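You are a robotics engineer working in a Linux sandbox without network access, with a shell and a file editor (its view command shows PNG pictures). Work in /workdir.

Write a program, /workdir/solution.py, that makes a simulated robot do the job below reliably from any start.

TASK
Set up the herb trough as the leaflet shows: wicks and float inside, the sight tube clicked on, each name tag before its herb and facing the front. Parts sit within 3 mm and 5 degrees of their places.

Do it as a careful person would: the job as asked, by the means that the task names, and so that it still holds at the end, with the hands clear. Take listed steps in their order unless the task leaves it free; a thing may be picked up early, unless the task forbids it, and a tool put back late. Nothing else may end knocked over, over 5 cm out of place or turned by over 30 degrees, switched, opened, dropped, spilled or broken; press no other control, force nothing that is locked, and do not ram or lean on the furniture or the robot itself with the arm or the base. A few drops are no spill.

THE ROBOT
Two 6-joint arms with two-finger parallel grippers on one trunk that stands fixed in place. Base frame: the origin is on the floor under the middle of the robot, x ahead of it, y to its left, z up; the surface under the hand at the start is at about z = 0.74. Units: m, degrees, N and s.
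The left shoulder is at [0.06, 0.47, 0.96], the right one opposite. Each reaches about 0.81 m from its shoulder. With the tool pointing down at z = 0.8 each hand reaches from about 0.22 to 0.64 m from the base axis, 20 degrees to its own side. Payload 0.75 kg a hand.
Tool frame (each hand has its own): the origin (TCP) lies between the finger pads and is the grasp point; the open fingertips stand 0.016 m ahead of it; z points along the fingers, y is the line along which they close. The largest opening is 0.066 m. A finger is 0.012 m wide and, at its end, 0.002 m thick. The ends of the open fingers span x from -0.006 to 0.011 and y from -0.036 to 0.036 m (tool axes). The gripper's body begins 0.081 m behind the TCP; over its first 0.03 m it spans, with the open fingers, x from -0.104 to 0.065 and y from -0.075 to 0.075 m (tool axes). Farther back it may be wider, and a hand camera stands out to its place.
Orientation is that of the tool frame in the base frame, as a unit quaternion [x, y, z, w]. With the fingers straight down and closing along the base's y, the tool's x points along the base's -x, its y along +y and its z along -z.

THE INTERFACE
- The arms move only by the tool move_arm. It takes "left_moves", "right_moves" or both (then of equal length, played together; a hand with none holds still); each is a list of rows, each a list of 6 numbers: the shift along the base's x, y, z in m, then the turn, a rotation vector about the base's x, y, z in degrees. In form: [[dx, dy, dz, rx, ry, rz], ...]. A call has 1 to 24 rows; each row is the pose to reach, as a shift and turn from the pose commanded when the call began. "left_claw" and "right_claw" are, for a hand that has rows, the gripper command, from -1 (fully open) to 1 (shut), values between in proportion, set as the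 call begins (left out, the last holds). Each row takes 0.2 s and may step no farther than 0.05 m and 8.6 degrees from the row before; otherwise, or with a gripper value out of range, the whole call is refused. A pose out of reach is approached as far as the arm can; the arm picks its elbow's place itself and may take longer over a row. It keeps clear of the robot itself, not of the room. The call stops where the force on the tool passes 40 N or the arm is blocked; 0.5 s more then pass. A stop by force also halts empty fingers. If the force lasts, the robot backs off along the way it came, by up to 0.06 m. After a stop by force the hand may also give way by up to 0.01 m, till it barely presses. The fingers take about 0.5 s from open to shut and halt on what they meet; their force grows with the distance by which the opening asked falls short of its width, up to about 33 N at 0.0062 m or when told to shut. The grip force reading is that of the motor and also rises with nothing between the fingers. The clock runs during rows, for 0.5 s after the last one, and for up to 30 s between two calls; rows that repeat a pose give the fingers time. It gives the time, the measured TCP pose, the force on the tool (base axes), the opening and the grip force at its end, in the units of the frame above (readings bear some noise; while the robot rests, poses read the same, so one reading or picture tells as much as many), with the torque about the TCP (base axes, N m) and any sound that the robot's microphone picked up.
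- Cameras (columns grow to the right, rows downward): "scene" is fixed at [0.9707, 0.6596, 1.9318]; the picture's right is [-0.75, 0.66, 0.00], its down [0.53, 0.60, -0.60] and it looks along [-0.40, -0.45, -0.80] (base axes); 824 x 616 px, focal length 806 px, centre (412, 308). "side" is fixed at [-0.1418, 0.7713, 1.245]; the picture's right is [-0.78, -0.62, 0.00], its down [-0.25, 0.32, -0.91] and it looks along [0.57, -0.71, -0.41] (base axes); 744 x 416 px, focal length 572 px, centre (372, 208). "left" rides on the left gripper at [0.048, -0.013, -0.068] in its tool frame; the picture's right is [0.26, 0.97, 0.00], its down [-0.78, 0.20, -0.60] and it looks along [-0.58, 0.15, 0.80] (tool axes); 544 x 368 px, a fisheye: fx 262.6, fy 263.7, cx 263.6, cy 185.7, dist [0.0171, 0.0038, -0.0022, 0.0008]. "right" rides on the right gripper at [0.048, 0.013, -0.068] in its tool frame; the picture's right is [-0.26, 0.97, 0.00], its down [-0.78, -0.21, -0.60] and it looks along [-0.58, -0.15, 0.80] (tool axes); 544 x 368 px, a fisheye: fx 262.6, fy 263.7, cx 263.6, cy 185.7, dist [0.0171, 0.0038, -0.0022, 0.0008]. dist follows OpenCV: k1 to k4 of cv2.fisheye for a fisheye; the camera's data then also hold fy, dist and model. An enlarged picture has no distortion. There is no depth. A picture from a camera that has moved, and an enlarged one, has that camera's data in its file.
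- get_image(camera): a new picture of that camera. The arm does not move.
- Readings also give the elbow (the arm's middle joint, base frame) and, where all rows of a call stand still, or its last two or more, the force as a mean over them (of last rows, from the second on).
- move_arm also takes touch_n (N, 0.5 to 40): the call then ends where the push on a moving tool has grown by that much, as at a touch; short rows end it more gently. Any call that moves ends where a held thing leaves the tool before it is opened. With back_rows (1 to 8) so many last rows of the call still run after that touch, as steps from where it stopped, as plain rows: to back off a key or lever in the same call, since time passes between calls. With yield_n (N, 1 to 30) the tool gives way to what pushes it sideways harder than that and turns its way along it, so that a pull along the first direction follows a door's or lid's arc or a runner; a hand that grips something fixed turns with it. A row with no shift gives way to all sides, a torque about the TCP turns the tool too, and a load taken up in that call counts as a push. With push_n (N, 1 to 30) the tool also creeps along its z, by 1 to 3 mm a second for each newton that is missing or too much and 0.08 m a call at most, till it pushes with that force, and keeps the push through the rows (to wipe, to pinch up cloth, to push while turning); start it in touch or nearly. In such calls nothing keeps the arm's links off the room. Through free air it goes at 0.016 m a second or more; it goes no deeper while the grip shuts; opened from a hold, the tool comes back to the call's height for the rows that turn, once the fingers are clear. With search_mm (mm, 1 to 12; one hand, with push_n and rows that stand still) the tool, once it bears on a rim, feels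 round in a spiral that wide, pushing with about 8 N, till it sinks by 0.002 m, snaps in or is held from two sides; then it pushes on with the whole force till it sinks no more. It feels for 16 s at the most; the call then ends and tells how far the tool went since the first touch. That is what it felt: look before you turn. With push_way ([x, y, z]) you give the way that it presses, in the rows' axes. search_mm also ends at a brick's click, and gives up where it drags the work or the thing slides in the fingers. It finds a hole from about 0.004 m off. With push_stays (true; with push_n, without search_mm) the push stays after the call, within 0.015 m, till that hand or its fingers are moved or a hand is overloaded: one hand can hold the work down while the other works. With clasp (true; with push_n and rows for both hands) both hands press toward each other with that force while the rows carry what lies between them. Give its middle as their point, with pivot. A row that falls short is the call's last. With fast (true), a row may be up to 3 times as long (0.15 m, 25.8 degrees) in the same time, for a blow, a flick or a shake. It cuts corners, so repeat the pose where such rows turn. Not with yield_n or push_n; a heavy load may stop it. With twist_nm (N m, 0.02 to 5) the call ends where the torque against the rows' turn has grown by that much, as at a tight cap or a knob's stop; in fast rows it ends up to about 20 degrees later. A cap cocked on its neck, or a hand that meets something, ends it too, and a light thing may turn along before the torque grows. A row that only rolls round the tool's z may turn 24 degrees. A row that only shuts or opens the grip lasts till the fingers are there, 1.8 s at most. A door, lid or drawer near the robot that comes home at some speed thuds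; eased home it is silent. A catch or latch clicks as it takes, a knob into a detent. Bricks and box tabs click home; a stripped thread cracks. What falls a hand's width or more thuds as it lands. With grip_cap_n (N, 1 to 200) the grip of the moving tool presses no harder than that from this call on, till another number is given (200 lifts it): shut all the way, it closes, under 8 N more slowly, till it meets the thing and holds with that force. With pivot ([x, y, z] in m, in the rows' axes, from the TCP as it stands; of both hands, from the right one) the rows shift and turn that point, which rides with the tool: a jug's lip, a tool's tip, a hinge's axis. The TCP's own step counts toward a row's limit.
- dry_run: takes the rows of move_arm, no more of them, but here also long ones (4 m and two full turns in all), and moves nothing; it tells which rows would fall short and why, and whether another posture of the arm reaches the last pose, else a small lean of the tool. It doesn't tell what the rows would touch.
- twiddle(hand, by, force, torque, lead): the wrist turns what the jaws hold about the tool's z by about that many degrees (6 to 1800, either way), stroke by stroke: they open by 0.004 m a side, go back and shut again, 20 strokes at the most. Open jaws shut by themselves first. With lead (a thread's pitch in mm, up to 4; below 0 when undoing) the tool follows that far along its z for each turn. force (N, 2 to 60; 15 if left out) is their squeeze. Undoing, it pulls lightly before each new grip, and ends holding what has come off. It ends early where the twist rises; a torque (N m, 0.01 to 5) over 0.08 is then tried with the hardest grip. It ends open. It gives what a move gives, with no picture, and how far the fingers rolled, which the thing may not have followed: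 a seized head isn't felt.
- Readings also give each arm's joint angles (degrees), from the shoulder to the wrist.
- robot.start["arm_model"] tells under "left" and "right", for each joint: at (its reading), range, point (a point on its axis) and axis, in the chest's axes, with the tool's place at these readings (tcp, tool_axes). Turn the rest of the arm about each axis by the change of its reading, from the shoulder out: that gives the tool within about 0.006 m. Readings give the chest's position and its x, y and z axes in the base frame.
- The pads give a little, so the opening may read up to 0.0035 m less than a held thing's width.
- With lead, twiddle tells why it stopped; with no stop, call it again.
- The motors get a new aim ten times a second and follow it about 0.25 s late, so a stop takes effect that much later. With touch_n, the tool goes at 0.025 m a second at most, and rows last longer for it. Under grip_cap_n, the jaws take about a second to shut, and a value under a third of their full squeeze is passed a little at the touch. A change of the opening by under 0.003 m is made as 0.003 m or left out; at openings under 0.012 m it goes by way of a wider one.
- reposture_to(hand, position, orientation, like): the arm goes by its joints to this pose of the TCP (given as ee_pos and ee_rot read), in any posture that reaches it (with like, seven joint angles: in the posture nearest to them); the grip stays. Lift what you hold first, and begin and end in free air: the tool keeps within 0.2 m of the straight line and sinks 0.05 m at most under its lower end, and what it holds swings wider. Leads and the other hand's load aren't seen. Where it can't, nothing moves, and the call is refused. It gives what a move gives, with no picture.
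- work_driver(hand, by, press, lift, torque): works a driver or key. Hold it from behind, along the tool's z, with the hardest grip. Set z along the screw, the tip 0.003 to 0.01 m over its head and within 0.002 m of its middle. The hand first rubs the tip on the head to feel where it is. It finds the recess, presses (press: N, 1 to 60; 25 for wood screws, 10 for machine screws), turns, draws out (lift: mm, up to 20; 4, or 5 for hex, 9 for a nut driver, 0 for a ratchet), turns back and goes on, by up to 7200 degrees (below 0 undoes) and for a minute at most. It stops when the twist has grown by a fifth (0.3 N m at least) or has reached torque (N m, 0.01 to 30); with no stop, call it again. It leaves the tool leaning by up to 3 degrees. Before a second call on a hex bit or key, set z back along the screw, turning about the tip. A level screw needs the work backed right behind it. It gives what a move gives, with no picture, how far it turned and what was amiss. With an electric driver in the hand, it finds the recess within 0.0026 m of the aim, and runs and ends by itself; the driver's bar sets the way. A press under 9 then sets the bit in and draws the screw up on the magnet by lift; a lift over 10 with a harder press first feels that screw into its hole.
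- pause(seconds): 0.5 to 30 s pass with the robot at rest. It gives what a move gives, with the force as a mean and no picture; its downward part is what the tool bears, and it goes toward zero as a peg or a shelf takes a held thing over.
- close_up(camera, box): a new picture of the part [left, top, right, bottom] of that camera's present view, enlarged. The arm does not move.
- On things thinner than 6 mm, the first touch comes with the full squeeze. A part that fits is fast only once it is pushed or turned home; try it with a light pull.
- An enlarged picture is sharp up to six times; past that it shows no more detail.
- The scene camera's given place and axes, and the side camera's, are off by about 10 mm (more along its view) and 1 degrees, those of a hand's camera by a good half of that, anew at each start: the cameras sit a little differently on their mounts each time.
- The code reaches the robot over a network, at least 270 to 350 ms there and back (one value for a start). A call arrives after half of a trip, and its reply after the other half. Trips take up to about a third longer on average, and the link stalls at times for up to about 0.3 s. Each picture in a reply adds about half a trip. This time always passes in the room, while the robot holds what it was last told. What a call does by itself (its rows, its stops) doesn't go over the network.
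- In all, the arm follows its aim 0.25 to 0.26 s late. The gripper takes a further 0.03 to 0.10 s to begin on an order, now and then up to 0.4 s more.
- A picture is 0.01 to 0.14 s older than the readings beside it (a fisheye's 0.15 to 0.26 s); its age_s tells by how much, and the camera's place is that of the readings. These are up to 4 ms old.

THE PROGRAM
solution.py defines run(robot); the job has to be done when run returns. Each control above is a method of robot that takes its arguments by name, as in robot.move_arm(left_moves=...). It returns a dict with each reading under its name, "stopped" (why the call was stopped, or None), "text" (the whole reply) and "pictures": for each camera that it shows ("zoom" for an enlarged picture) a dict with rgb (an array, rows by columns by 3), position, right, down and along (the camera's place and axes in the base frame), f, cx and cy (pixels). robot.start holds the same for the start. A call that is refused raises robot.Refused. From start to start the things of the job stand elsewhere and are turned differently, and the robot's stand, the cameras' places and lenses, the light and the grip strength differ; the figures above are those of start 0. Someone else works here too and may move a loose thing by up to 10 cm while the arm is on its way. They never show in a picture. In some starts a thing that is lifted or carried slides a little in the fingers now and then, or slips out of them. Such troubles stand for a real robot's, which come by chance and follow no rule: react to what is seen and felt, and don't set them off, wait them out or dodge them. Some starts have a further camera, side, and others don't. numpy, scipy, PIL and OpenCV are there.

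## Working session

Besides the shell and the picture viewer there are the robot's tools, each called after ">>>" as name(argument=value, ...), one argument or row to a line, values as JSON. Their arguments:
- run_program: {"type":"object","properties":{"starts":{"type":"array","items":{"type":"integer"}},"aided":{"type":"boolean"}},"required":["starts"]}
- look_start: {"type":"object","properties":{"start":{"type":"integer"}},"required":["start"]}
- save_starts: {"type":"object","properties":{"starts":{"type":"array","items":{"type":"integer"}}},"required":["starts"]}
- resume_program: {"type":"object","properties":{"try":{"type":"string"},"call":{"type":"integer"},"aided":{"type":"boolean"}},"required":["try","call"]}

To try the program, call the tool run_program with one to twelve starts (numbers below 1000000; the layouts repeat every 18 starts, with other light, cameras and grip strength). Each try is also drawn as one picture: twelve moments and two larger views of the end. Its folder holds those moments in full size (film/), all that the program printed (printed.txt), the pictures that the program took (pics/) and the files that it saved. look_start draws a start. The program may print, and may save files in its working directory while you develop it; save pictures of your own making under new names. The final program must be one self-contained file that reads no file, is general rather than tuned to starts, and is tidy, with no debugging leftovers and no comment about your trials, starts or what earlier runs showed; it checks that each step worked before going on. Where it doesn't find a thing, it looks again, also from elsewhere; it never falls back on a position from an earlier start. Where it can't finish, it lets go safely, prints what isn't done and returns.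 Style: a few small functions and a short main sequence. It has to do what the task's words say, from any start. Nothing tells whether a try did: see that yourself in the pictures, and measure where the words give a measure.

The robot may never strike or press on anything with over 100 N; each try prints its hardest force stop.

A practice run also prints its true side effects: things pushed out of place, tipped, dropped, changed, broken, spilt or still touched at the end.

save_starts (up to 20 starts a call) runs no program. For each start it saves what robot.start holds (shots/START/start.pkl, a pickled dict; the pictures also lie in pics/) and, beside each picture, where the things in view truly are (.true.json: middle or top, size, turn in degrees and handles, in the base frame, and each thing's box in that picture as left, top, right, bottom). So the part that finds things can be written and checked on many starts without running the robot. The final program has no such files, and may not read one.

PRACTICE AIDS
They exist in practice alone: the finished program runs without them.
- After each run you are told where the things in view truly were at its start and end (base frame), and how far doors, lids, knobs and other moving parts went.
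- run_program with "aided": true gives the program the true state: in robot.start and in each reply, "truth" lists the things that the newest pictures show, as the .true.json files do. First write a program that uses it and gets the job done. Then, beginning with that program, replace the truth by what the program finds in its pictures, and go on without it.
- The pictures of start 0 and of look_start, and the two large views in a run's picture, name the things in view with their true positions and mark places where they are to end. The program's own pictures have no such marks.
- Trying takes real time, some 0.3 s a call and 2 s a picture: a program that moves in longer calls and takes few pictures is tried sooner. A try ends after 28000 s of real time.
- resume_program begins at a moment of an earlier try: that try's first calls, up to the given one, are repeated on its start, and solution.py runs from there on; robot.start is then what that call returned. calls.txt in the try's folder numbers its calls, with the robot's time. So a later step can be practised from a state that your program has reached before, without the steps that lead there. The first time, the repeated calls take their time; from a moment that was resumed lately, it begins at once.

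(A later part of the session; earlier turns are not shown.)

View /workdir/v/m0.png

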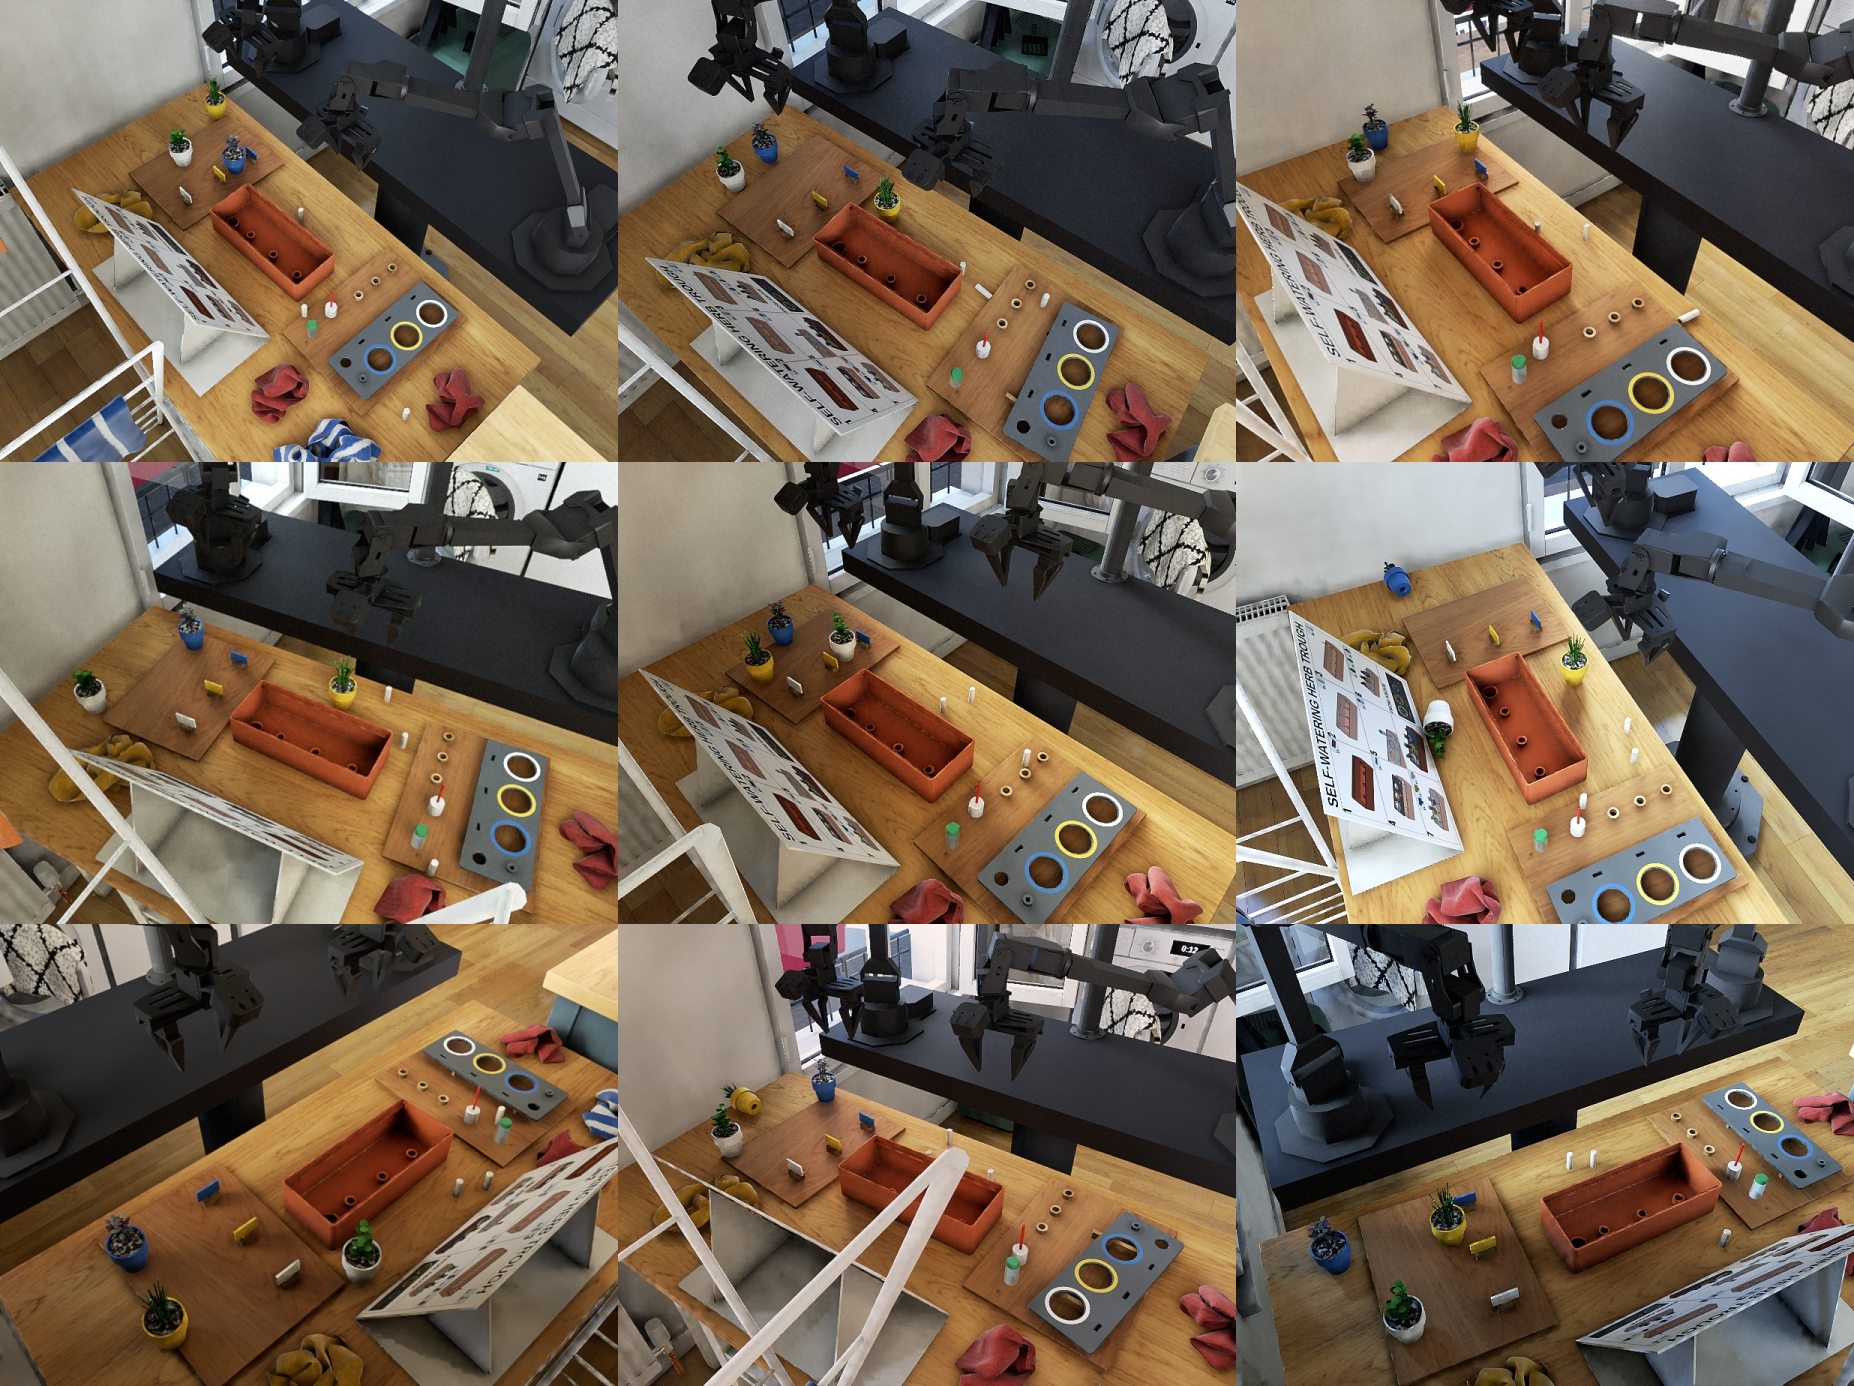

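View /workdir/v/m1.png

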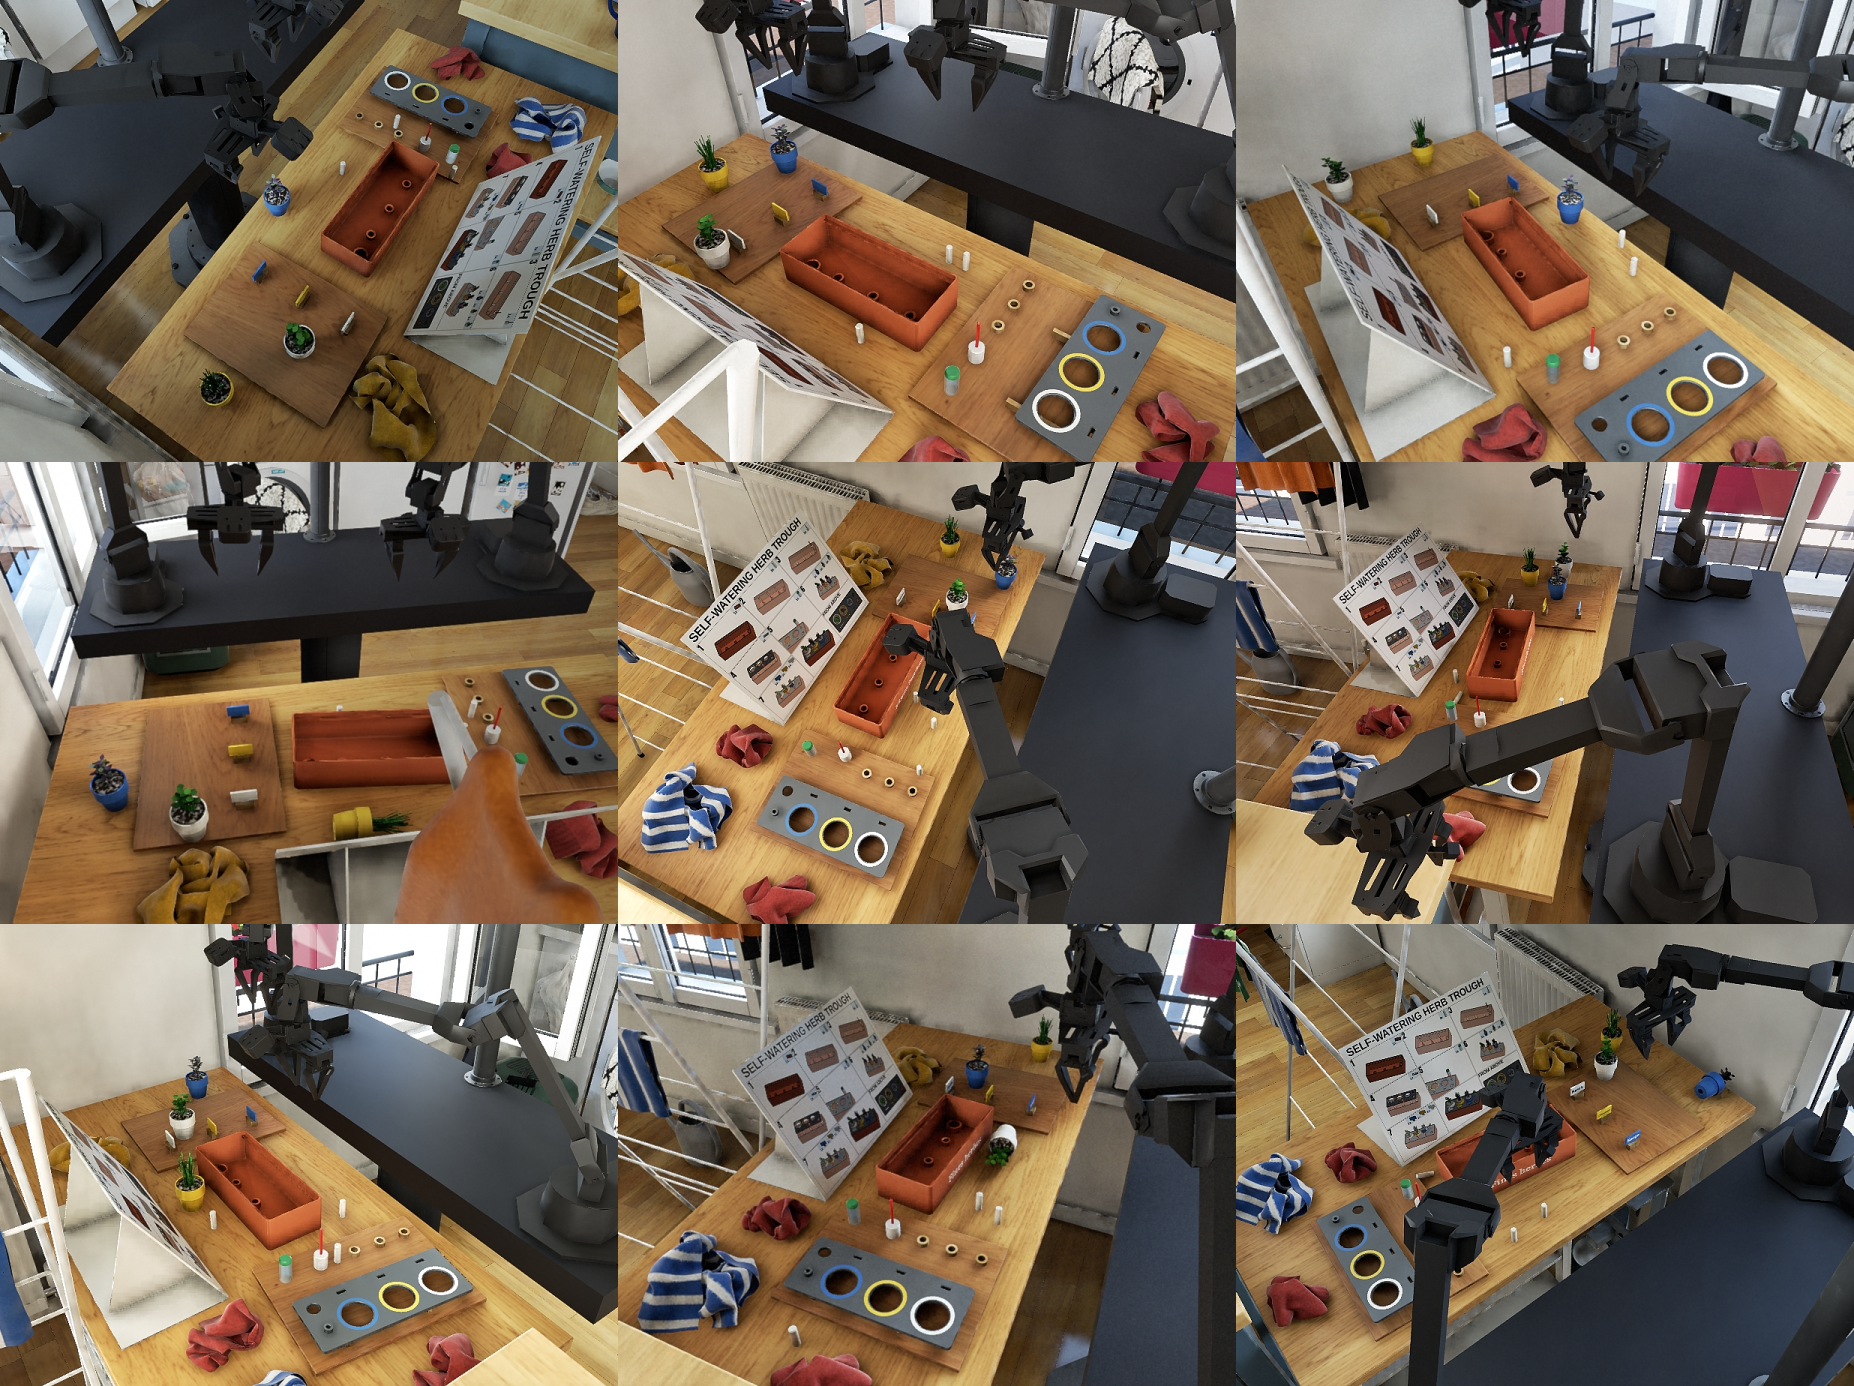

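```bash
cd /workdir; cat > tab.py <<'E'
import json,pickle,numpy as np,glob
def truth(s):
    out=[]
    for f in sorted(glob.glob(f'shots/{s}/pics/000_*.true.json')):
        for x in json.load(open(f))['things']:
            key=(x['name'],tuple(x.get('centre',x.get('top',[]))))
            m=[i for i,y in enumerate(out) if (y['name'],tuple(y.get('centre',y.get('top',[]))))==key]
            if not m: out.append(x)
            elif 'size' in x: out[m[0]]=x
    return out
if __name__=='__main__':
  for name in ['herb trough','trough deck','trough deck board','herb pot board','gauge float','sight tube','basil pot','chives pot','sage pot','basil name tag','sage name tag','wick stick']:
    print('==',name)
    for s in range(18):
        print('  ',s,' | '.join(f"{x.get('centre')} y{x.get('yaw')} t{x.get('tilt')}" for x in truth(s) if x['name']==name))
  print(set(x['name'] for s in range(18) for x in truth(s)))
  print([x for s in range(18) for x in truth(s) if 'size' not in x])
  for s in range(18):
    d=pickle.load(open(f'shots/{s}/start.pkl','rb'))
    print(s, d['left_ee_pos'], d['right_ee_pos'], d['chest position'], {k:(np.round(v['position'],2).tolist(),v['f']) for k,v in d['pictures'].items() if k in('scene','side')},d['arm_model']['left']['point'][1])
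E
python3 tab.py
```

```text
== herb trough
   0 [0.494, -0.009, 0.777] y-87.0 t0
   1 [0.443, -0.023, 0.777] y-88.0 t0
   2 [0.516, -0.024, 0.777] y-89.0 t0
   3 [0.437, -0.016, 0.777] y-92.0 t0
   4 [0.499, -0.056, 0.777] y-88.0 t0
   5 [0.54, -0.004, 0.777] y-87.0 t0
   6 [0.493, -0.026, 0.777] y-88.0 t0
   7 [0.487, -0.061, 0.777] y-89.0 t0
   8 [0.444, -0.053, 0.777] y-90.0 t0
   9 [0.552, 0.004, 0.777] y-92.0 t0
   10 [0.488, -0.008, 0.777] y-89.0 t0
   11 [0.484, -0.072, 0.777] y-95.0 t0
   12 [0.538, -0.017, 0.777] y-96.0 t0
   13 [0.538, -0.017, 0.777] y-90.0 t0
   14 [0.504, -0.105, 0.777] y-85.0 t0
   15 [0.435, -0.01, 0.777] y-90.0 t0
   16 [0.549, -0.054, 0.777] y-95.0 t0
   17 [0.536, -0.013, 0.777] y-97.0 t0
== trough deck
   0 [0.455, 0.355, 0.768] y0.0 t0
   1 [0.423, 0.386, 0.768] y7.0 t0
   2 [0.522, 0.347, 0.768] y-3.0 t0
   3 [0.413, 0.368, 0.768] y4.0 t0
   4 [0.475, 0.309, 0.768] y-2.0 t0
   5 [0.483, 0.358, 0.768] y1.0 t0
   6 [0.467, 0.361, 0.768] y0.0 t0
   7 [0.474, 0.307, 0.768] y168.0 t0
   8 [0.405, 0.305, 0.768] y0.0 t0
   9 [0.505, 0.355, 0.768] y0.0 t0
   10 [0.431, 0.391, 0.768] y177.0 t0
   11 [0.471, 0.319, 0.768] y0.0 t0
   12 [0.499, 0.36, 0.768] y-2.0 t0
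   13 [0.485, 0.355, 0.768] y2.0 t0
   14 [0.447, 0.265, 0.768] y-2.0 t0
   15 [0.409, 0.367, 0.768] y-7.0 t0
   16 [0.505, 0.305, 0.768] y0.0 t0
   17 [0.497, 0.363, 0.768] y-3.0 t0
== trough deck board
   0 [0.455, 0.3, 0.752] y-90.0 t0
   1 [0.417, 0.313, 0.752] y-89.0 t0
   2 [0.519, 0.293, 0.752] y-93.0 t0
   3 [0.417, 0.313, 0.752] y-86.0 t0
   4 [0.472, 0.254, 0.752] y-92.0 t0
   5 [0.483, 0.303, 0.752] y-89.0 t0
   6 [0.467, 0.306, 0.752] y-90.0 t0
   7 [0.451, 0.242, 0.752] y-93.0 t0
   8 [0.405, 0.25, 0.752] y-90.0 t0
   9 
   10 [0.455, 0.3, 0.752] y-90.0 t0
   11 [0.471, 0.264, 0.752] y-90.0 t0
   12 [0.497, 0.305, 0.752] y-92.0 t0
   13 [0.487, 0.3, 0.752] y-88.0 t0
   14 
   15 [0.402, 0.312, 0.752] y-97.0 t0
   16 [0.505, 0.25, 0.752] y-90.0 t0
   17 [0.494, 0.308, 0.752] y-93.0 t0
== herb pot board
   0 [0.46, -0.321, 0.752] y-89.0 t0
   1 [0.405, -0.32, 0.752] y-90.0 t0
   2 [0.505, -0.32, 0.752] y-90.0 t0
   3 [0.41, -0.325, 0.752] y-88.0 t0
   4 [0.455, -0.379, 0.752] y-86.0 t0
   5 [0.51, -0.322, 0.752] y-86.0 t0
   6 [0.451, -0.323, 0.752] y-89.0 t0
   7 [0.456, -0.365, 0.752] y-95.0 t0
   8 [0.399, -0.378, 0.752] y-94.0 t0
   9 [0.52, -0.324, 0.752] y-90.0 t0
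   10 [0.442, -0.33, 0.752] y-95.0 t0
   11 [0.455, -0.37, 0.752] y-90.0 t0
   12 [0.505, -0.32, 0.752] y-90.0 t0
   13 [0.508, -0.315, 0.752] y-90.0 t0
   14 [0.451, -0.415, 0.752] y-88.0 t0
   15 [0.398, -0.333, 0.752] y-92.0 t0
   16 [0.52, -0.366, 0.752] y-90.0 t0
   17 [0.496, -0.335, 0.752] y-92.0 t0
== gauge float
   0 [0.509, 0.214, 0.793] y-15.0 t0
   1 [0.468, 0.239, 0.793] y91.0 t0
   2 [0.582, 0.196, 0.793] y-39.0 t0
   3 [0.465, 0.254, 0.793] y-141.0 t0
   4 [0.516, 0.164, 0.793] y-163.0 t0
   5 [0.534, 0.229, 0.793] y91.0 t0
   6 [0.516, 0.231, 0.793] y90.0 t0
   7 [0.513, 0.165, 0.793] y64.0 t0
   8 [0.455, 0.175, 0.793] y90.0 t0
   9 [0.555, 0.225, 0.793] y90.0 t0
   10 [0.505, 0.225, 0.793] y90.0 t0
   11 [0.52, 0.189, 0.793] y90.0 t0
   12 [0.525, 0.217, 0.793] y-19.0 t0
   13 [0.534, 0.207, 0.793] y70.0 t0
   14 [0.492, 0.133, 0.793] y88.0 t0
   15 [0.443, 0.232, 0.793] y83.0 t0
   16 [0.543, 0.177, 0.793] y-152.0 t0
   17 [0.545, 0.213, 0.793] y50.0 t0
== sight tube
   0 [0.575, 0.225, 0.774] y90.0 t0
   1 [0.547, 0.233, 0.774] y145.0 t0
   2 [0.636, 0.212, 0.774] y87.0 t0
   3 [0.542, 0.246, 0.774] y94.0 t0
   4 [0.589, 0.174, 0.774] y88.0 t0
   5 [0.604, 0.23, 0.774] y91.0 t0
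   6 [0.586, 0.23, 0.774] y90.0 t0
   7 [0.558, 0.172, 0.774] y53.0 t0
   8 [0.512, 0.183, 0.774] y-85.0 t0
   9 [0.625, 0.225, 0.774] y90.0 t0
   10 [0.575, 0.225, 0.774] y90.0 t0
   11 [0.587, 0.175, 0.774] y-95.0 t0
   12 [0.615, 0.227, 0.774] y88.0 t0
   13 [0.61, 0.23, 0.774] y92.0 t0
   14 [0.562, 0.13, 0.774] y88.0 t0
   15 [0.512, 0.223, 0.774] y83.0 t0
   16 [0.625, 0.175, 0.774] y90.0 t0
   17 [0.594, 0.219, 0.774] y120.0 t0
== basil pot
   0 [0.492, -0.382, 0.806] y-18.0 t0
   1 [0.484, -0.477, 0.797] y83.0 t0
   2 [0.61, -0.421, 0.806] y-41.0 t0
   3 [0.548, -0.483, 0.797] y-158.0 t0
   4 [0.401, -0.332, 0.806] y101.0 t0
   5 [0.696, -0.068, 0.769] y-18.0 t90
   6 [0.613, -0.165, 0.797] y-18.0 t0
   7 [0.582, -0.495, 0.806] y59.0 t0
   8 [0.481, -0.474, 0.806] y0.0 t0
   9 [0.569, -0.349, 0.806] y23.0 t0
   10 [0.597, -0.287, 0.806] y-94.0 t0
   11 [0.685, -0.546, 0.797] y-180.0 t0
   12 [0.65, -0.348, 0.806] y-90.0 t0
   13 [0.463, -0.293, 0.806] y-1.0 t0
   14 [0.438, -0.606, 0.797] y114.0 t0
   15 [0.455, -0.314, 0.806] y-11.0 t0
   16 [0.432, -0.123, 0.769] y-174.0 t90
   17 [0.618, -0.388, 0.806] y172.0 t0
== chives pot
   0 [0.312, -0.474, 0.797] y-28.0 t0
   1 [0.324, -0.124, 0.797] y-17.0 t0
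   2 [0.362, -0.378, 0.806] y-100.0 t0
   3 [0.293, -0.01, 0.797] y-57.0 t0
   4 [0.574, -0.41, 0.806] y-65.0 t0
   5 [0.385, -0.098, 0.797] y-85.0 t0
   6 [0.511, -0.445, 0.806] y10.0 t0
   7 [0.445, -0.621, 0.769] y172.0 t90
   8 [0.347, -0.356, 0.806] y-93.0 t0
   9 [0.489, -0.501, 0.797] y20.0 t0
   10 [0.437, -0.485, 0.797] y-138.0 t0
   11 [0.455, -0.581, 0.797] y-53.0 t0
   12 [0.693, -0.063, 0.769] y-4.0 t90
   13 [0.565, -0.496, 0.797] y-174.0 t0
   14 [0.532, -0.512, 0.806] y-1.0 t0
   15 [0.553, -0.069, 0.797] y-114.0 t0
   16 [0.461, -0.586, 0.797] y76.0 t0
   17 [0.697, -0.482, 0.797] y57.0 t0
== sage pot
   0 [0.405, -0.267, 0.806] y90.0 t0
   1 [0.371, -0.485, 0.797] y-162.0 t0
   2 [0.527, -0.53, 0.797] y-86.0 t0
   3 [0.29, -0.406, 0.806] y160.0 t0
   4 [0.467, -0.485, 0.806] y3.0 t0
   5 [0.661, -0.568, 0.769] y-173.0 t90
   6 [0.368, -0.424, 0.806] y34.0 t0
   7 [0.309, -0.468, 0.806] y-9.0 t0
   8 [0.305, -0.545, 0.797] y74.0 t0
   9 [0.35, -0.103, 0.797] y61.0 t0
   10 [0.309, -0.398, 0.806] y9.0 t0
   11 [0.3, -0.154, 0.797] y-86.0 t0
   12 [0.564, -0.484, 0.797] y-134.0 t0
   13 [0.374, -0.433, 0.806] y10.0 t0
   14 [0.43, -0.452, 0.806] y-42.0 t0
   15 [0.333, -0.489, 0.797] y41.0 t0
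   16 [0.577, -0.373, 0.806] y98.0 t0
   17 [0.406, -0.573, 0.769] y-178.0 t90
== basil name tag
   0 [0.564, -0.259, 0.769] y-89.0 t0
   1 [0.51, -0.26, 0.769] y-90.0 t0
   2 [0.61, -0.26, 0.769] y-90.0 t0
   3 [0.513, -0.262, 0.769] y-88.0 t0
   4 [0.555, -0.311, 0.769] y-86.0 t0
   5 [0.611, -0.255, 0.769] y-86.0 t0
   6 [0.555, -0.262, 0.769] y-89.0 t0
   7 [0.565, -0.314, 0.769] y-95.0 t0
   8 [0.508, -0.326, 0.769] y-94.0 t0
   9 [0.625, -0.264, 0.769] y-90.0 t0
   10 [0.552, -0.28, 0.769] y-95.0 t0
   11 [0.56, -0.31, 0.769] y-90.0 t0
   12 [0.61, -0.26, 0.769] y-90.0 t0
   13 [0.613, -0.254, 0.769] y-90.0 t0
   14 [0.553, -0.352, 0.769] y-88.0 t0
   15 [0.505, -0.277, 0.769] y-92.0 t0
   16 [0.626, -0.306, 0.769] y-90.0 t0
   17 [0.603, -0.279, 0.769] y-92.0 t0
== sage name tag
   0 [0.354, -0.262, 0.769] y-89.0 t0
   1 [0.3, -0.26, 0.769] y-90.0 t0
   2 [0.4, -0.26, 0.769] y-90.0 t0
   3 [0.303, -0.268, 0.769] y-88.0 t0
   4 [0.346, -0.327, 0.769] y-86.0 t0
   5 [0.401, -0.269, 0.769] y-86.0 t0
   6 [0.345, -0.265, 0.769] y-89.0 t0
   7 [0.356, -0.297, 0.769] y-95.0 t0
   8 [0.299, -0.311, 0.769] y-94.0 t0
   9 [0.415, -0.265, 0.769] y-90.0 t0
   10 [0.342, -0.262, 0.769] y-95.0 t0
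   11 [0.35, -0.31, 0.769] y-90.0 t0
   12 [0.4, -0.26, 0.769] y-90.0 t0
   13 [0.403, -0.255, 0.769] y-90.0 t0
   14 [0.344, -0.359, 0.769] y-88.0 t0
   15 [0.295, -0.27, 0.769] y-92.0 t0
   16 [0.416, -0.305, 0.769] y-90.0 t0
   17 [0.393, -0.27, 0.769] y-92.0 t0
== wick stick
   0 [0.382, -0.031, 0.761] y120.0 t0 | [0.556, 0.482, 0.761] y31.0 t0 | [0.556, 0.179, 0.77] y42.0 t0
   1 [0.346, 0.103, 0.761] y147.0 t0 | [0.355, 0.166, 0.746] y-7.0 t90 | [0.308, 0.279, 0.77] y18.0 t0
   2 [0.329, 0.294, 0.746] y-99.0 t90 | [0.415, -0.028, 0.761] y9.0 t0 | [0.341, 0.035, 0.761] y108.0 t0
   3 [0.24, 0.077, 0.761] y-113.0 t0 | [0.346, 0.151, 0.761] y-4.0 t0 | [0.583, 0.283, 0.77] y-93.0 t0
   4 [0.306, -0.021, 0.761] y164.0 t0 | [0.37, -0.045, 0.761] y109.0 t0 | [0.372, 0.166, 0.77] y160.0 t0
   5 [0.35, 0.074, 0.761] y-71.0 t0 | [0.506, 0.192, 0.77] y66.0 t0 | [0.373, 0.142, 0.761] y145.0 t0
   6 [0.556, 0.264, 0.77] y95.0 t0 | [0.614, 0.07, 0.761] y25.0 t0 | [0.638, 0.121, 0.761] y-103.0 t0
   7 [0.293, -0.114, 0.761] y-29.0 t0 | [0.381, -0.108, 0.761] y31.0 t0 | [0.363, 0.028, 0.761] y53.0 t0
   8 [0.289, -0.089, 0.761] y-27.0 t0 | [0.57, 0.061, 0.761] y111.0 t0 | [0.304, -0.045, 0.761] y25.0 t0
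   9 [0.467, 0.247, 0.77] y74.0 t0 | [0.423, 0.061, 0.761] y-144.0 t0 | [0.647, 0.18, 0.77] y-3.0 t0
   10 [0.343, 0.068, 0.761] y-27.0 t0 | [0.579, 0.049, 0.761] y-125.0 t0 | [0.34, 0.103, 0.761] y-135.0 t0
   11 [0.273, -0.013, 0.761] y95.0 t0 | [0.628, 0.105, 0.761] y-20.0 t0 | [0.311, 0.065, 0.761] y-37.0 t0
   12 [0.508, 0.166, 0.761] y43.0 t0 | [0.459, 0.203, 0.77] y106.0 t0 | [0.425, -0.06, 0.761] y-18.0 t0
   13 [0.381, 0.053, 0.761] y135.0 t0 | [0.449, 0.008, 0.761] y170.0 t0 | [0.364, 0.175, 0.77] y-64.0 t0
   14 [0.319, 0.042, 0.761] y167.0 t0 | [0.576, 0.057, 0.746] y-3.0 t90 | [0.602, -0.003, 0.761] y112.0 t0
   15 [0.548, 0.019, 0.761] y76.0 t0 | [0.32, 0.133, 0.761] y-169.0 t0 | [0.411, 0.24, 0.77] y-3.0 t0
   16 [0.425, 0.046, 0.761] y2.0 t0 | [0.379, 0.068, 0.761] y-114.0 t0 | [0.583, 0.427, 0.761] y-9.0 t0
   17 [0.622, 0.159, 0.751] y164.0 t105 | [0.357, 0.103, 0.761] y-85.0 t0 | [0.367, 0.014, 0.761] y106.0 t0
{'herb trough', 'chives pot', 'herb pot board', 'trough deck board', 'sight tube', 'wick stick', 'serviette', 'sage pot', 'basil name tag', 'chives name tag', 'sage name tag', 'batter jug', 'red sock', 'gauge float', 'herb trough leaflet', 'trough deck', 'basil pot'}
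[{'name': 'serviette', 'centre': [0.663, -0.339, 0.76], 'corners': [[0.592, -0.375, 0.751], [0.737, -0.435, 0.741], [0.762, -0.355, 0.756], [0.626, -0.261, 0.743]], 'top_z': 0.798, 'own_corners': [[0.592, -0.375, 0.751], [0.619, -0.269, 0.758], [0.621, -0.286, 0.757], [0.737, -0.435, 0.741]], 'lies_open': 0.25, 'box': [-3, 208, 38, 230]}, {'name': 'serviette', 'centre': [0.713, -0.389, 0.76], 'corners': [[0.642, -0.425, 0.751], [0.787, -0.485, 0.741], [0.812, -0.405, 0.756], [0.676, -0.311, 0.743]], 'top_z': 0.798, 'own_corners': [[0.642, -0.425, 0.751], [0.669, -0.319, 0.758], [0.671, -0.336, 0.757], [0.787, -0.485, 0.741]], 'lies_open': 0.25}, {'name': 'red sock', 'centre': [0.458, 0.425, 0.759], 'corners': [[0.395, 0.395, 0.752], [0.446, 0.366, 0.743], [0.535, 0.437, 0.747], [0.421, 0.472, 0.758]], 'top_z': 0.799, 'own_corners': [[0.535, 0.437, 0.747], [0.431, 0.444, 0.741], [0.449, 0.412, 0.741], [0.446, 0.366, 0.743]], 'lies_open': 0.34, 'neck': [0.483, 0.439, 0.797], 'box': [61, 39, 146, 126]}]
0 [0.3442, 0.0777, 1.0321] [0.3468, -0.2332, 1.0825] [-0.0, -0.0001, 0.96] {'scene': ([0.97, 0.66, 1.93], 806.2), 'side': ([-0.14, 0.77, 1.25], 571.5)} [0.06, 0.47, 0.0]
1 [0.3466, 0.0679, 1.0148] [0.4259, -0.326, 1.0355] [-0.0001, -0.0, 0.96] {'scene': ([0.82, 0.37, 1.64], 644.9), 'side': ([0.16, -0.02, 1.87], 571.5)} [0.06, 0.47, 0.0]
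2 [0.3494, 0.0487, 1.0006] [0.3512, -0.2265, 1.0485] [-0.0, 0.0001, 0.9599] {'scene': ([0.87, 0.57, 1.47], 686.4), 'side': ([0.29, 0.69, 1.47], 413.4)} [0.06, 0.47, 0.0]
3 [0.3491, 0.0497, 1.0055] [0.3355, -0.2495, 1.0756] [-0.0001, -0.0001, 0.96] {'scene': ([1.01, 0.27, 1.58], 676.4), 'side': ([0.08, 0.02, 1.88], 571.5)} [0.06, 0.47, 0.0]
4 [0.2852, 0.0505, 1.0542] [0.3472, -0.3582, 1.0236] [-0.0001, 0.0, 0.9599] {'scene': ([0.9, 0.42, 1.5], 661.5), 'side': ([0.22, 0.12, 1.81], 410.2)} [0.06, 0.47, 0.0]
5 [0.3481, 0.0559, 0.9667] [0.304, -0.1805, 1.082] [0.0, -0.0, 0.96] {'scene': ([0.75, 0.59, 1.64], 722.2), 'side': ([0.23, -0.15, 1.95], 552.4)} [0.06, 0.47, 0.0]
6 [0.341, 0.0932, 1.0124] [0.3476, -0.2318, 1.0524] [0.0002, 0.0, 0.96] {'scene': ([0.91, -0.51, 1.52], 747.7), 'side': ([0.2, 0.17, 1.82], 416.4)} [0.06, 0.47, 0.0]
7 [0.3521, 0.0179, 1.0021] [0.3742, -0.3415, 0.9932] [0.0001, -0.0001, 0.9601] {'scene': ([1.07, 0.37, 1.46], 694.1), 'side': ([0.05, -0.14, 1.88], 571.5)} [0.06, 0.47, 0.0]
8 [0.3489, 0.0512, 1.0083] [0.3642, -0.313, 1.0746] [-0.0, -0.0001, 0.9601] {'scene': ([0.93, -0.46, 1.56], 750.3), 'side': ([-0.08, 0.18, 2.13], 571.5)} [0.06, 0.47, 0.0]
9 [0.284, 0.0571, 1.0565] [0.3694, -0.1945, 1.0351] [-0.0001, 0.0001, 0.9599] {'scene': ([0.73, -0.55, 1.69], 657.0), 'side': ([0.21, 0.12, 1.83], 468.8)} [0.06, 0.47, 0.0]
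10 [0.2867, 0.0375, 1.0506] [0.3899, -0.2609, 1.0678] [0.0, -0.0002, 0.9598] {'scene': ([0.97, 0.46, 1.49], 736.6), 'side': ([0.19, 0.13, 1.86], 427.0)} [0.06, 0.47, 0.0]
11 [0.3482, 0.0525, 0.9667] [0.319, -0.3199, 1.0912] [0.0001, -0.0002, 0.9598] {'scene': ([0.89, 0.58, 1.44], 694.9), 'side': ([0.2, -0.11, 1.9], 571.2)} [0.06, 0.47, 0.0]
12 [0.3404, 0.0951, 1.0169] [0.3497, -0.229, 1.0626] [-0.0, 0.0001, 0.9599] {'scene': ([1.17, -0.22, 1.51], 717.5), 'side': ([0.12, -0.43, 2.13], 571.5)} [0.06, 0.47, 0.0]
13 [0.34, 0.0946, 1.0007] [0.3675, -0.2756, 1.0008] [0.0002, -0.0001, 0.9602] {'scene': ([0.21, 0.47, 1.69], 585.5), 'side': ([0.7, 0.0, 1.84], 487.0)} [0.06, 0.47, 0.0]
14 [0.3957, 0.6017, 0.9536] [0.352, -0.3022, 1.0537] [-0.0, 0.0, 0.9599] {'scene': ([0.19, 0.84, 1.54], 629.1), 'side': ([0.16, 0.07, 1.97], 551.6)} [0.06, 0.47, 0.0]
15 [0.3501, 0.043, 1.0058] [0.2981, -0.1912, 1.0851] [-0.0, 0.0, 0.96] {'scene': ([0.94, 0.92, 1.57], 846.2), 'side': ([0.07, 0.24, 1.81], 538.2)} [0.06, 0.47, 0.0]
16 [0.2885, 0.0222, 1.0402] [0.3577, -0.3134, 1.094] [0.0, -0.0, 0.9603] {'scene': ([0.22, 0.74, 1.45], 697.1), 'side': ([0.48, -0.04, 1.94], 505.3)} [0.06, 0.47, 0.0]
17 [0.3441, 0.0782, 0.9672] [0.3843, -0.3007, 1.0387] [-0.0, -0.0001, 0.9601] {'scene': ([-0.29, 0.52, 1.87], 846.2), 'side': ([0.12, 0.07, 1.86], 530.8)} [0.06, 0.47, 0.0]
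```

```bash
cd /workdir; cat > solution.py <<'E'
import numpy as np
from PIL import Image
def run(robot):
    print([k for k in robot.start], dir(robot))
    print(robot.start.get('truth'))
    for i,b in enumerate([[140,70,400,380],[150,150,300,280],[240,90,390,220],[170,240,320,370],[260,160,410,290],[330,220,520,400],[210,400,510,600],[280,340,540,470],[420,110,600,270]]):
        r=robot.close_up(camera='scene',box=b)
        p=r['pictures']['zoom']
        print({k:(v if k!='rgb' else v.shape) for k,v in p.items()}, list(r), list(r['pictures']))
    print(r['text'])
    r=robot.close_up(camera='left',box=[100,100,300,300])
    p=r['pictures']['zoom']
    print({k:(v if k!='rgb' else v.shape) for k,v in p.items()}, list(r), list(r['pictures']))
    print(r['text'])
    r=robot.get_image(camera='left')
    print(list(r), list(r['pictures']))
    print(r['text'])
    r=robot.move_arm(left_moves=[[0,0,0.01,0,0,0]])
    print(list(r), list(r['pictures']))
    print(r['text'])
    r=robot.dry_run(left_moves=[[0,0,0.01,0,0,0],[0.4,-0.2,-0.2,0,0,0]])
    print(r)
E
```

```text
(no output)
```

>>> run_program(
  starts=[16],
  aided=true,
)

```text
start 16: the program ran to its end; ended at 7 s after 13 calls; force stops 0; side effects: none; picture: runs/002_start16/film.png
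truly, at the start (base frame, m): herb trough middle [0.549, -0.054, 0.777], turned -95.0 degrees; trough deck middle [0.505, 0.305, 0.768], turned 0.0 degrees; basil pot middle [0.432, -0.123, 0.769], turned -174.0 degrees; basil name tag middle [0.626, -0.306, 0.769], turned -90.0 degrees; wick stick middle [0.425, 0.046, 0.761], turned 2.0 degrees; chives pot middle [0.461, -0.586, 0.797], turned 76.0 degrees; chives name tag middle [0.521, -0.306, 0.769], turned -90.0 degrees; wick stick middle [0.379, 0.068, 0.761], turned -114.0 degrees; sage pot middle [0.577, -0.373, 0.806], turned 98.0 degrees; sage name tag middle [0.416, -0.305, 0.769], turned -90.0 degrees; wick stick middle [0.583, 0.427, 0.761], turned -9.0 degrees; gauge float middle [0.543, 0.177, 0.793], turned -152.0 degrees; sight tube middle [0.625, 0.175, 0.774], turned 90.0 degrees; herb pot board middle [0.52, -0.366, 0.752], turned -90.0 degrees; trough deck board middle [0.505, 0.25, 0.752], turned -90.0 degrees
truly, at the end (base frame, m): herb trough middle [0.549, -0.054, 0.777], turned -95.0 degrees; trough deck middle [0.505, 0.305, 0.768], turned 0.0 degrees; basil pot middle [0.432, -0.123, 0.769], turned -174.0 degrees; basil name tag middle [0.626, -0.306, 0.769], turned -90.0 degrees; wick stick middle [0.425, 0.046, 0.761], turned 2.0 degrees; chives pot middle [0.461, -0.586, 0.797], turned 76.0 degrees; chives name tag middle [0.521, -0.306, 0.769], turned -90.0 degrees; wick stick middle [0.379, 0.068, 0.761], turned -114.0 degrees; sage pot middle [0.577, -0.373, 0.806], turned 98.0 degrees; sage name tag middle [0.416, -0.305, 0.769], turned -90.0 degrees; wick stick middle [0.583, 0.427, 0.761], turned -9.0 degrees; gauge float middle [0.543, 0.177, 0.793], turned -152.0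 degrees; sight tube middle [0.625, 0.175, 0.774], turned 90.0 degrees; herb pot board middle [0.52, -0.366, 0.752], turned -90.0 degrees; trough deck board middle [0.505, 0.25, 0.752], turned -90.0 degrees
 None, 'text': 'left hand would fall short: row 2 (row 2: the arm is stretched; short by 0.457 m and 0.0 degrees; no clear posture reaches the last pose from here)', 'left hand would fall short': 'row 2 (row 2: the arm is stretched; short by 0.457 m and 0.0 degrees; no clear posture reaches the last pose from here)', 'truth': [{'name': 'herb trough', 'centre': [0.549, -0.054, 0.777], 'size': [0.3, 0.124, 0.075], 'yaw': -95.0, 'tilt': 0, 'foot_top_z': [0.74, 0.815]}, {'name': 'trough deck', 'centre': [0.505, 0.305, 0.768], 'size': [0.29, 0.114, 0.023], 'yaw': 0.0, 'tilt': 0, 'foot_top_z': [0.757, 0.78]}, {'name': 'basil pot', 'centre': [0.432, -0.123, 0.769], 'size': [0.058, 0.058, 0.114], 'yaw': -174.0, 'tilt': 90, 'foot_top_z': [0.728, 0.809]}, {'name': 'basil name tag', 'centre': [0.626, -0.306, 0.769], 'size': [0.044, 0.004, 0.037], 'yaw': -90.0, 'tilt': 0, 'foot_top_z': [0.751, 0.788]}, {'name': 'wick stick', 'centre': [0.425, 0.046, 0.761], 'size': [0.012, 0.012, 0.041], 'yaw': 2.0, 'tilt': 0, 'foot_top_z': [0.74, 0.781]}, {'name': 'chives pot', 'centre': [0.461, -0.586, 0.797], 'size': [0.058, 0.058, 0.114], 'yaw': 76.0, 'tilt': 0, 'foot_top_z': [0.74, 0.854]}, {'name': 'chives name tag', 'centre': [0.521, -0.306, 0.769], 'size': [0.044, 0.004, 0.037], 'yaw': -90.0, 'tilt': 0, 'foot_top_z': [0.751, 0.788]}, {'name': 'wick stick', 'centre': [0.379, 0.068, 0.761], 'size': [0.012, 0.012, 0.041], 'yaw': -114.0, 'tilt': 0, 'foot_top_z': [0.74, 0.781]}, {'name': 'sage pot', 'centre': [0.577, -0.373, 0.806], 'size': [0.058, 0.058, 0.114], 'yaw': 98.0, 'tilt': 0, 'foot_top_z':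 [0.749, 0.863]}, {'name': 'sage name tag', 'centre': [0.416, -0.305, 0.769], 'size': [0.044, 0.004, 0.037], 'yaw': -90.0, 'tilt': 0, 'foot_top_z': [0.751, 0.788]}, {'name': 'wick stick', 'centre': [0.583, 0.427, 0.761], 'size': [0.012, 0.012, 0.041], 'yaw': -9.0, 'tilt': 0, 'foot_top_z': [0.74, 0.781]}, {'name': 'gauge float', 'centre': [0.543, 0.177, 0.793], 'size': [0.026, 0.026, 0.088], 'yaw': -152.0, 'tilt': 0, 'foot_top_z': [0.749, 0.837]}, {'name': 'sight tube', 'centre': [0.625, 0.175, 0.774], 'size': [0.022, 0.022, 0.05], 'yaw': 90.0, 'tilt': 0, 'foot_top_z': [0.749, 0.799]}, {'name': 'herb pot board', 'centre': [0.52, -0.366, 0.752], 'size': [0.25, 0.33, 0.024], 'yaw': -90.0, 'tilt': 0, 'foot_top_z': [0.74, 0.764]}, {'name': 'trough deck board', 'centre': [0.505, 0.25, 0.752], 'size': [0.25, 0.33, 0.025], 'yaw': -90.0, 'tilt': 0, 'foot_top_z': [0.74, 0.765]}], 'pictures': {}}
```

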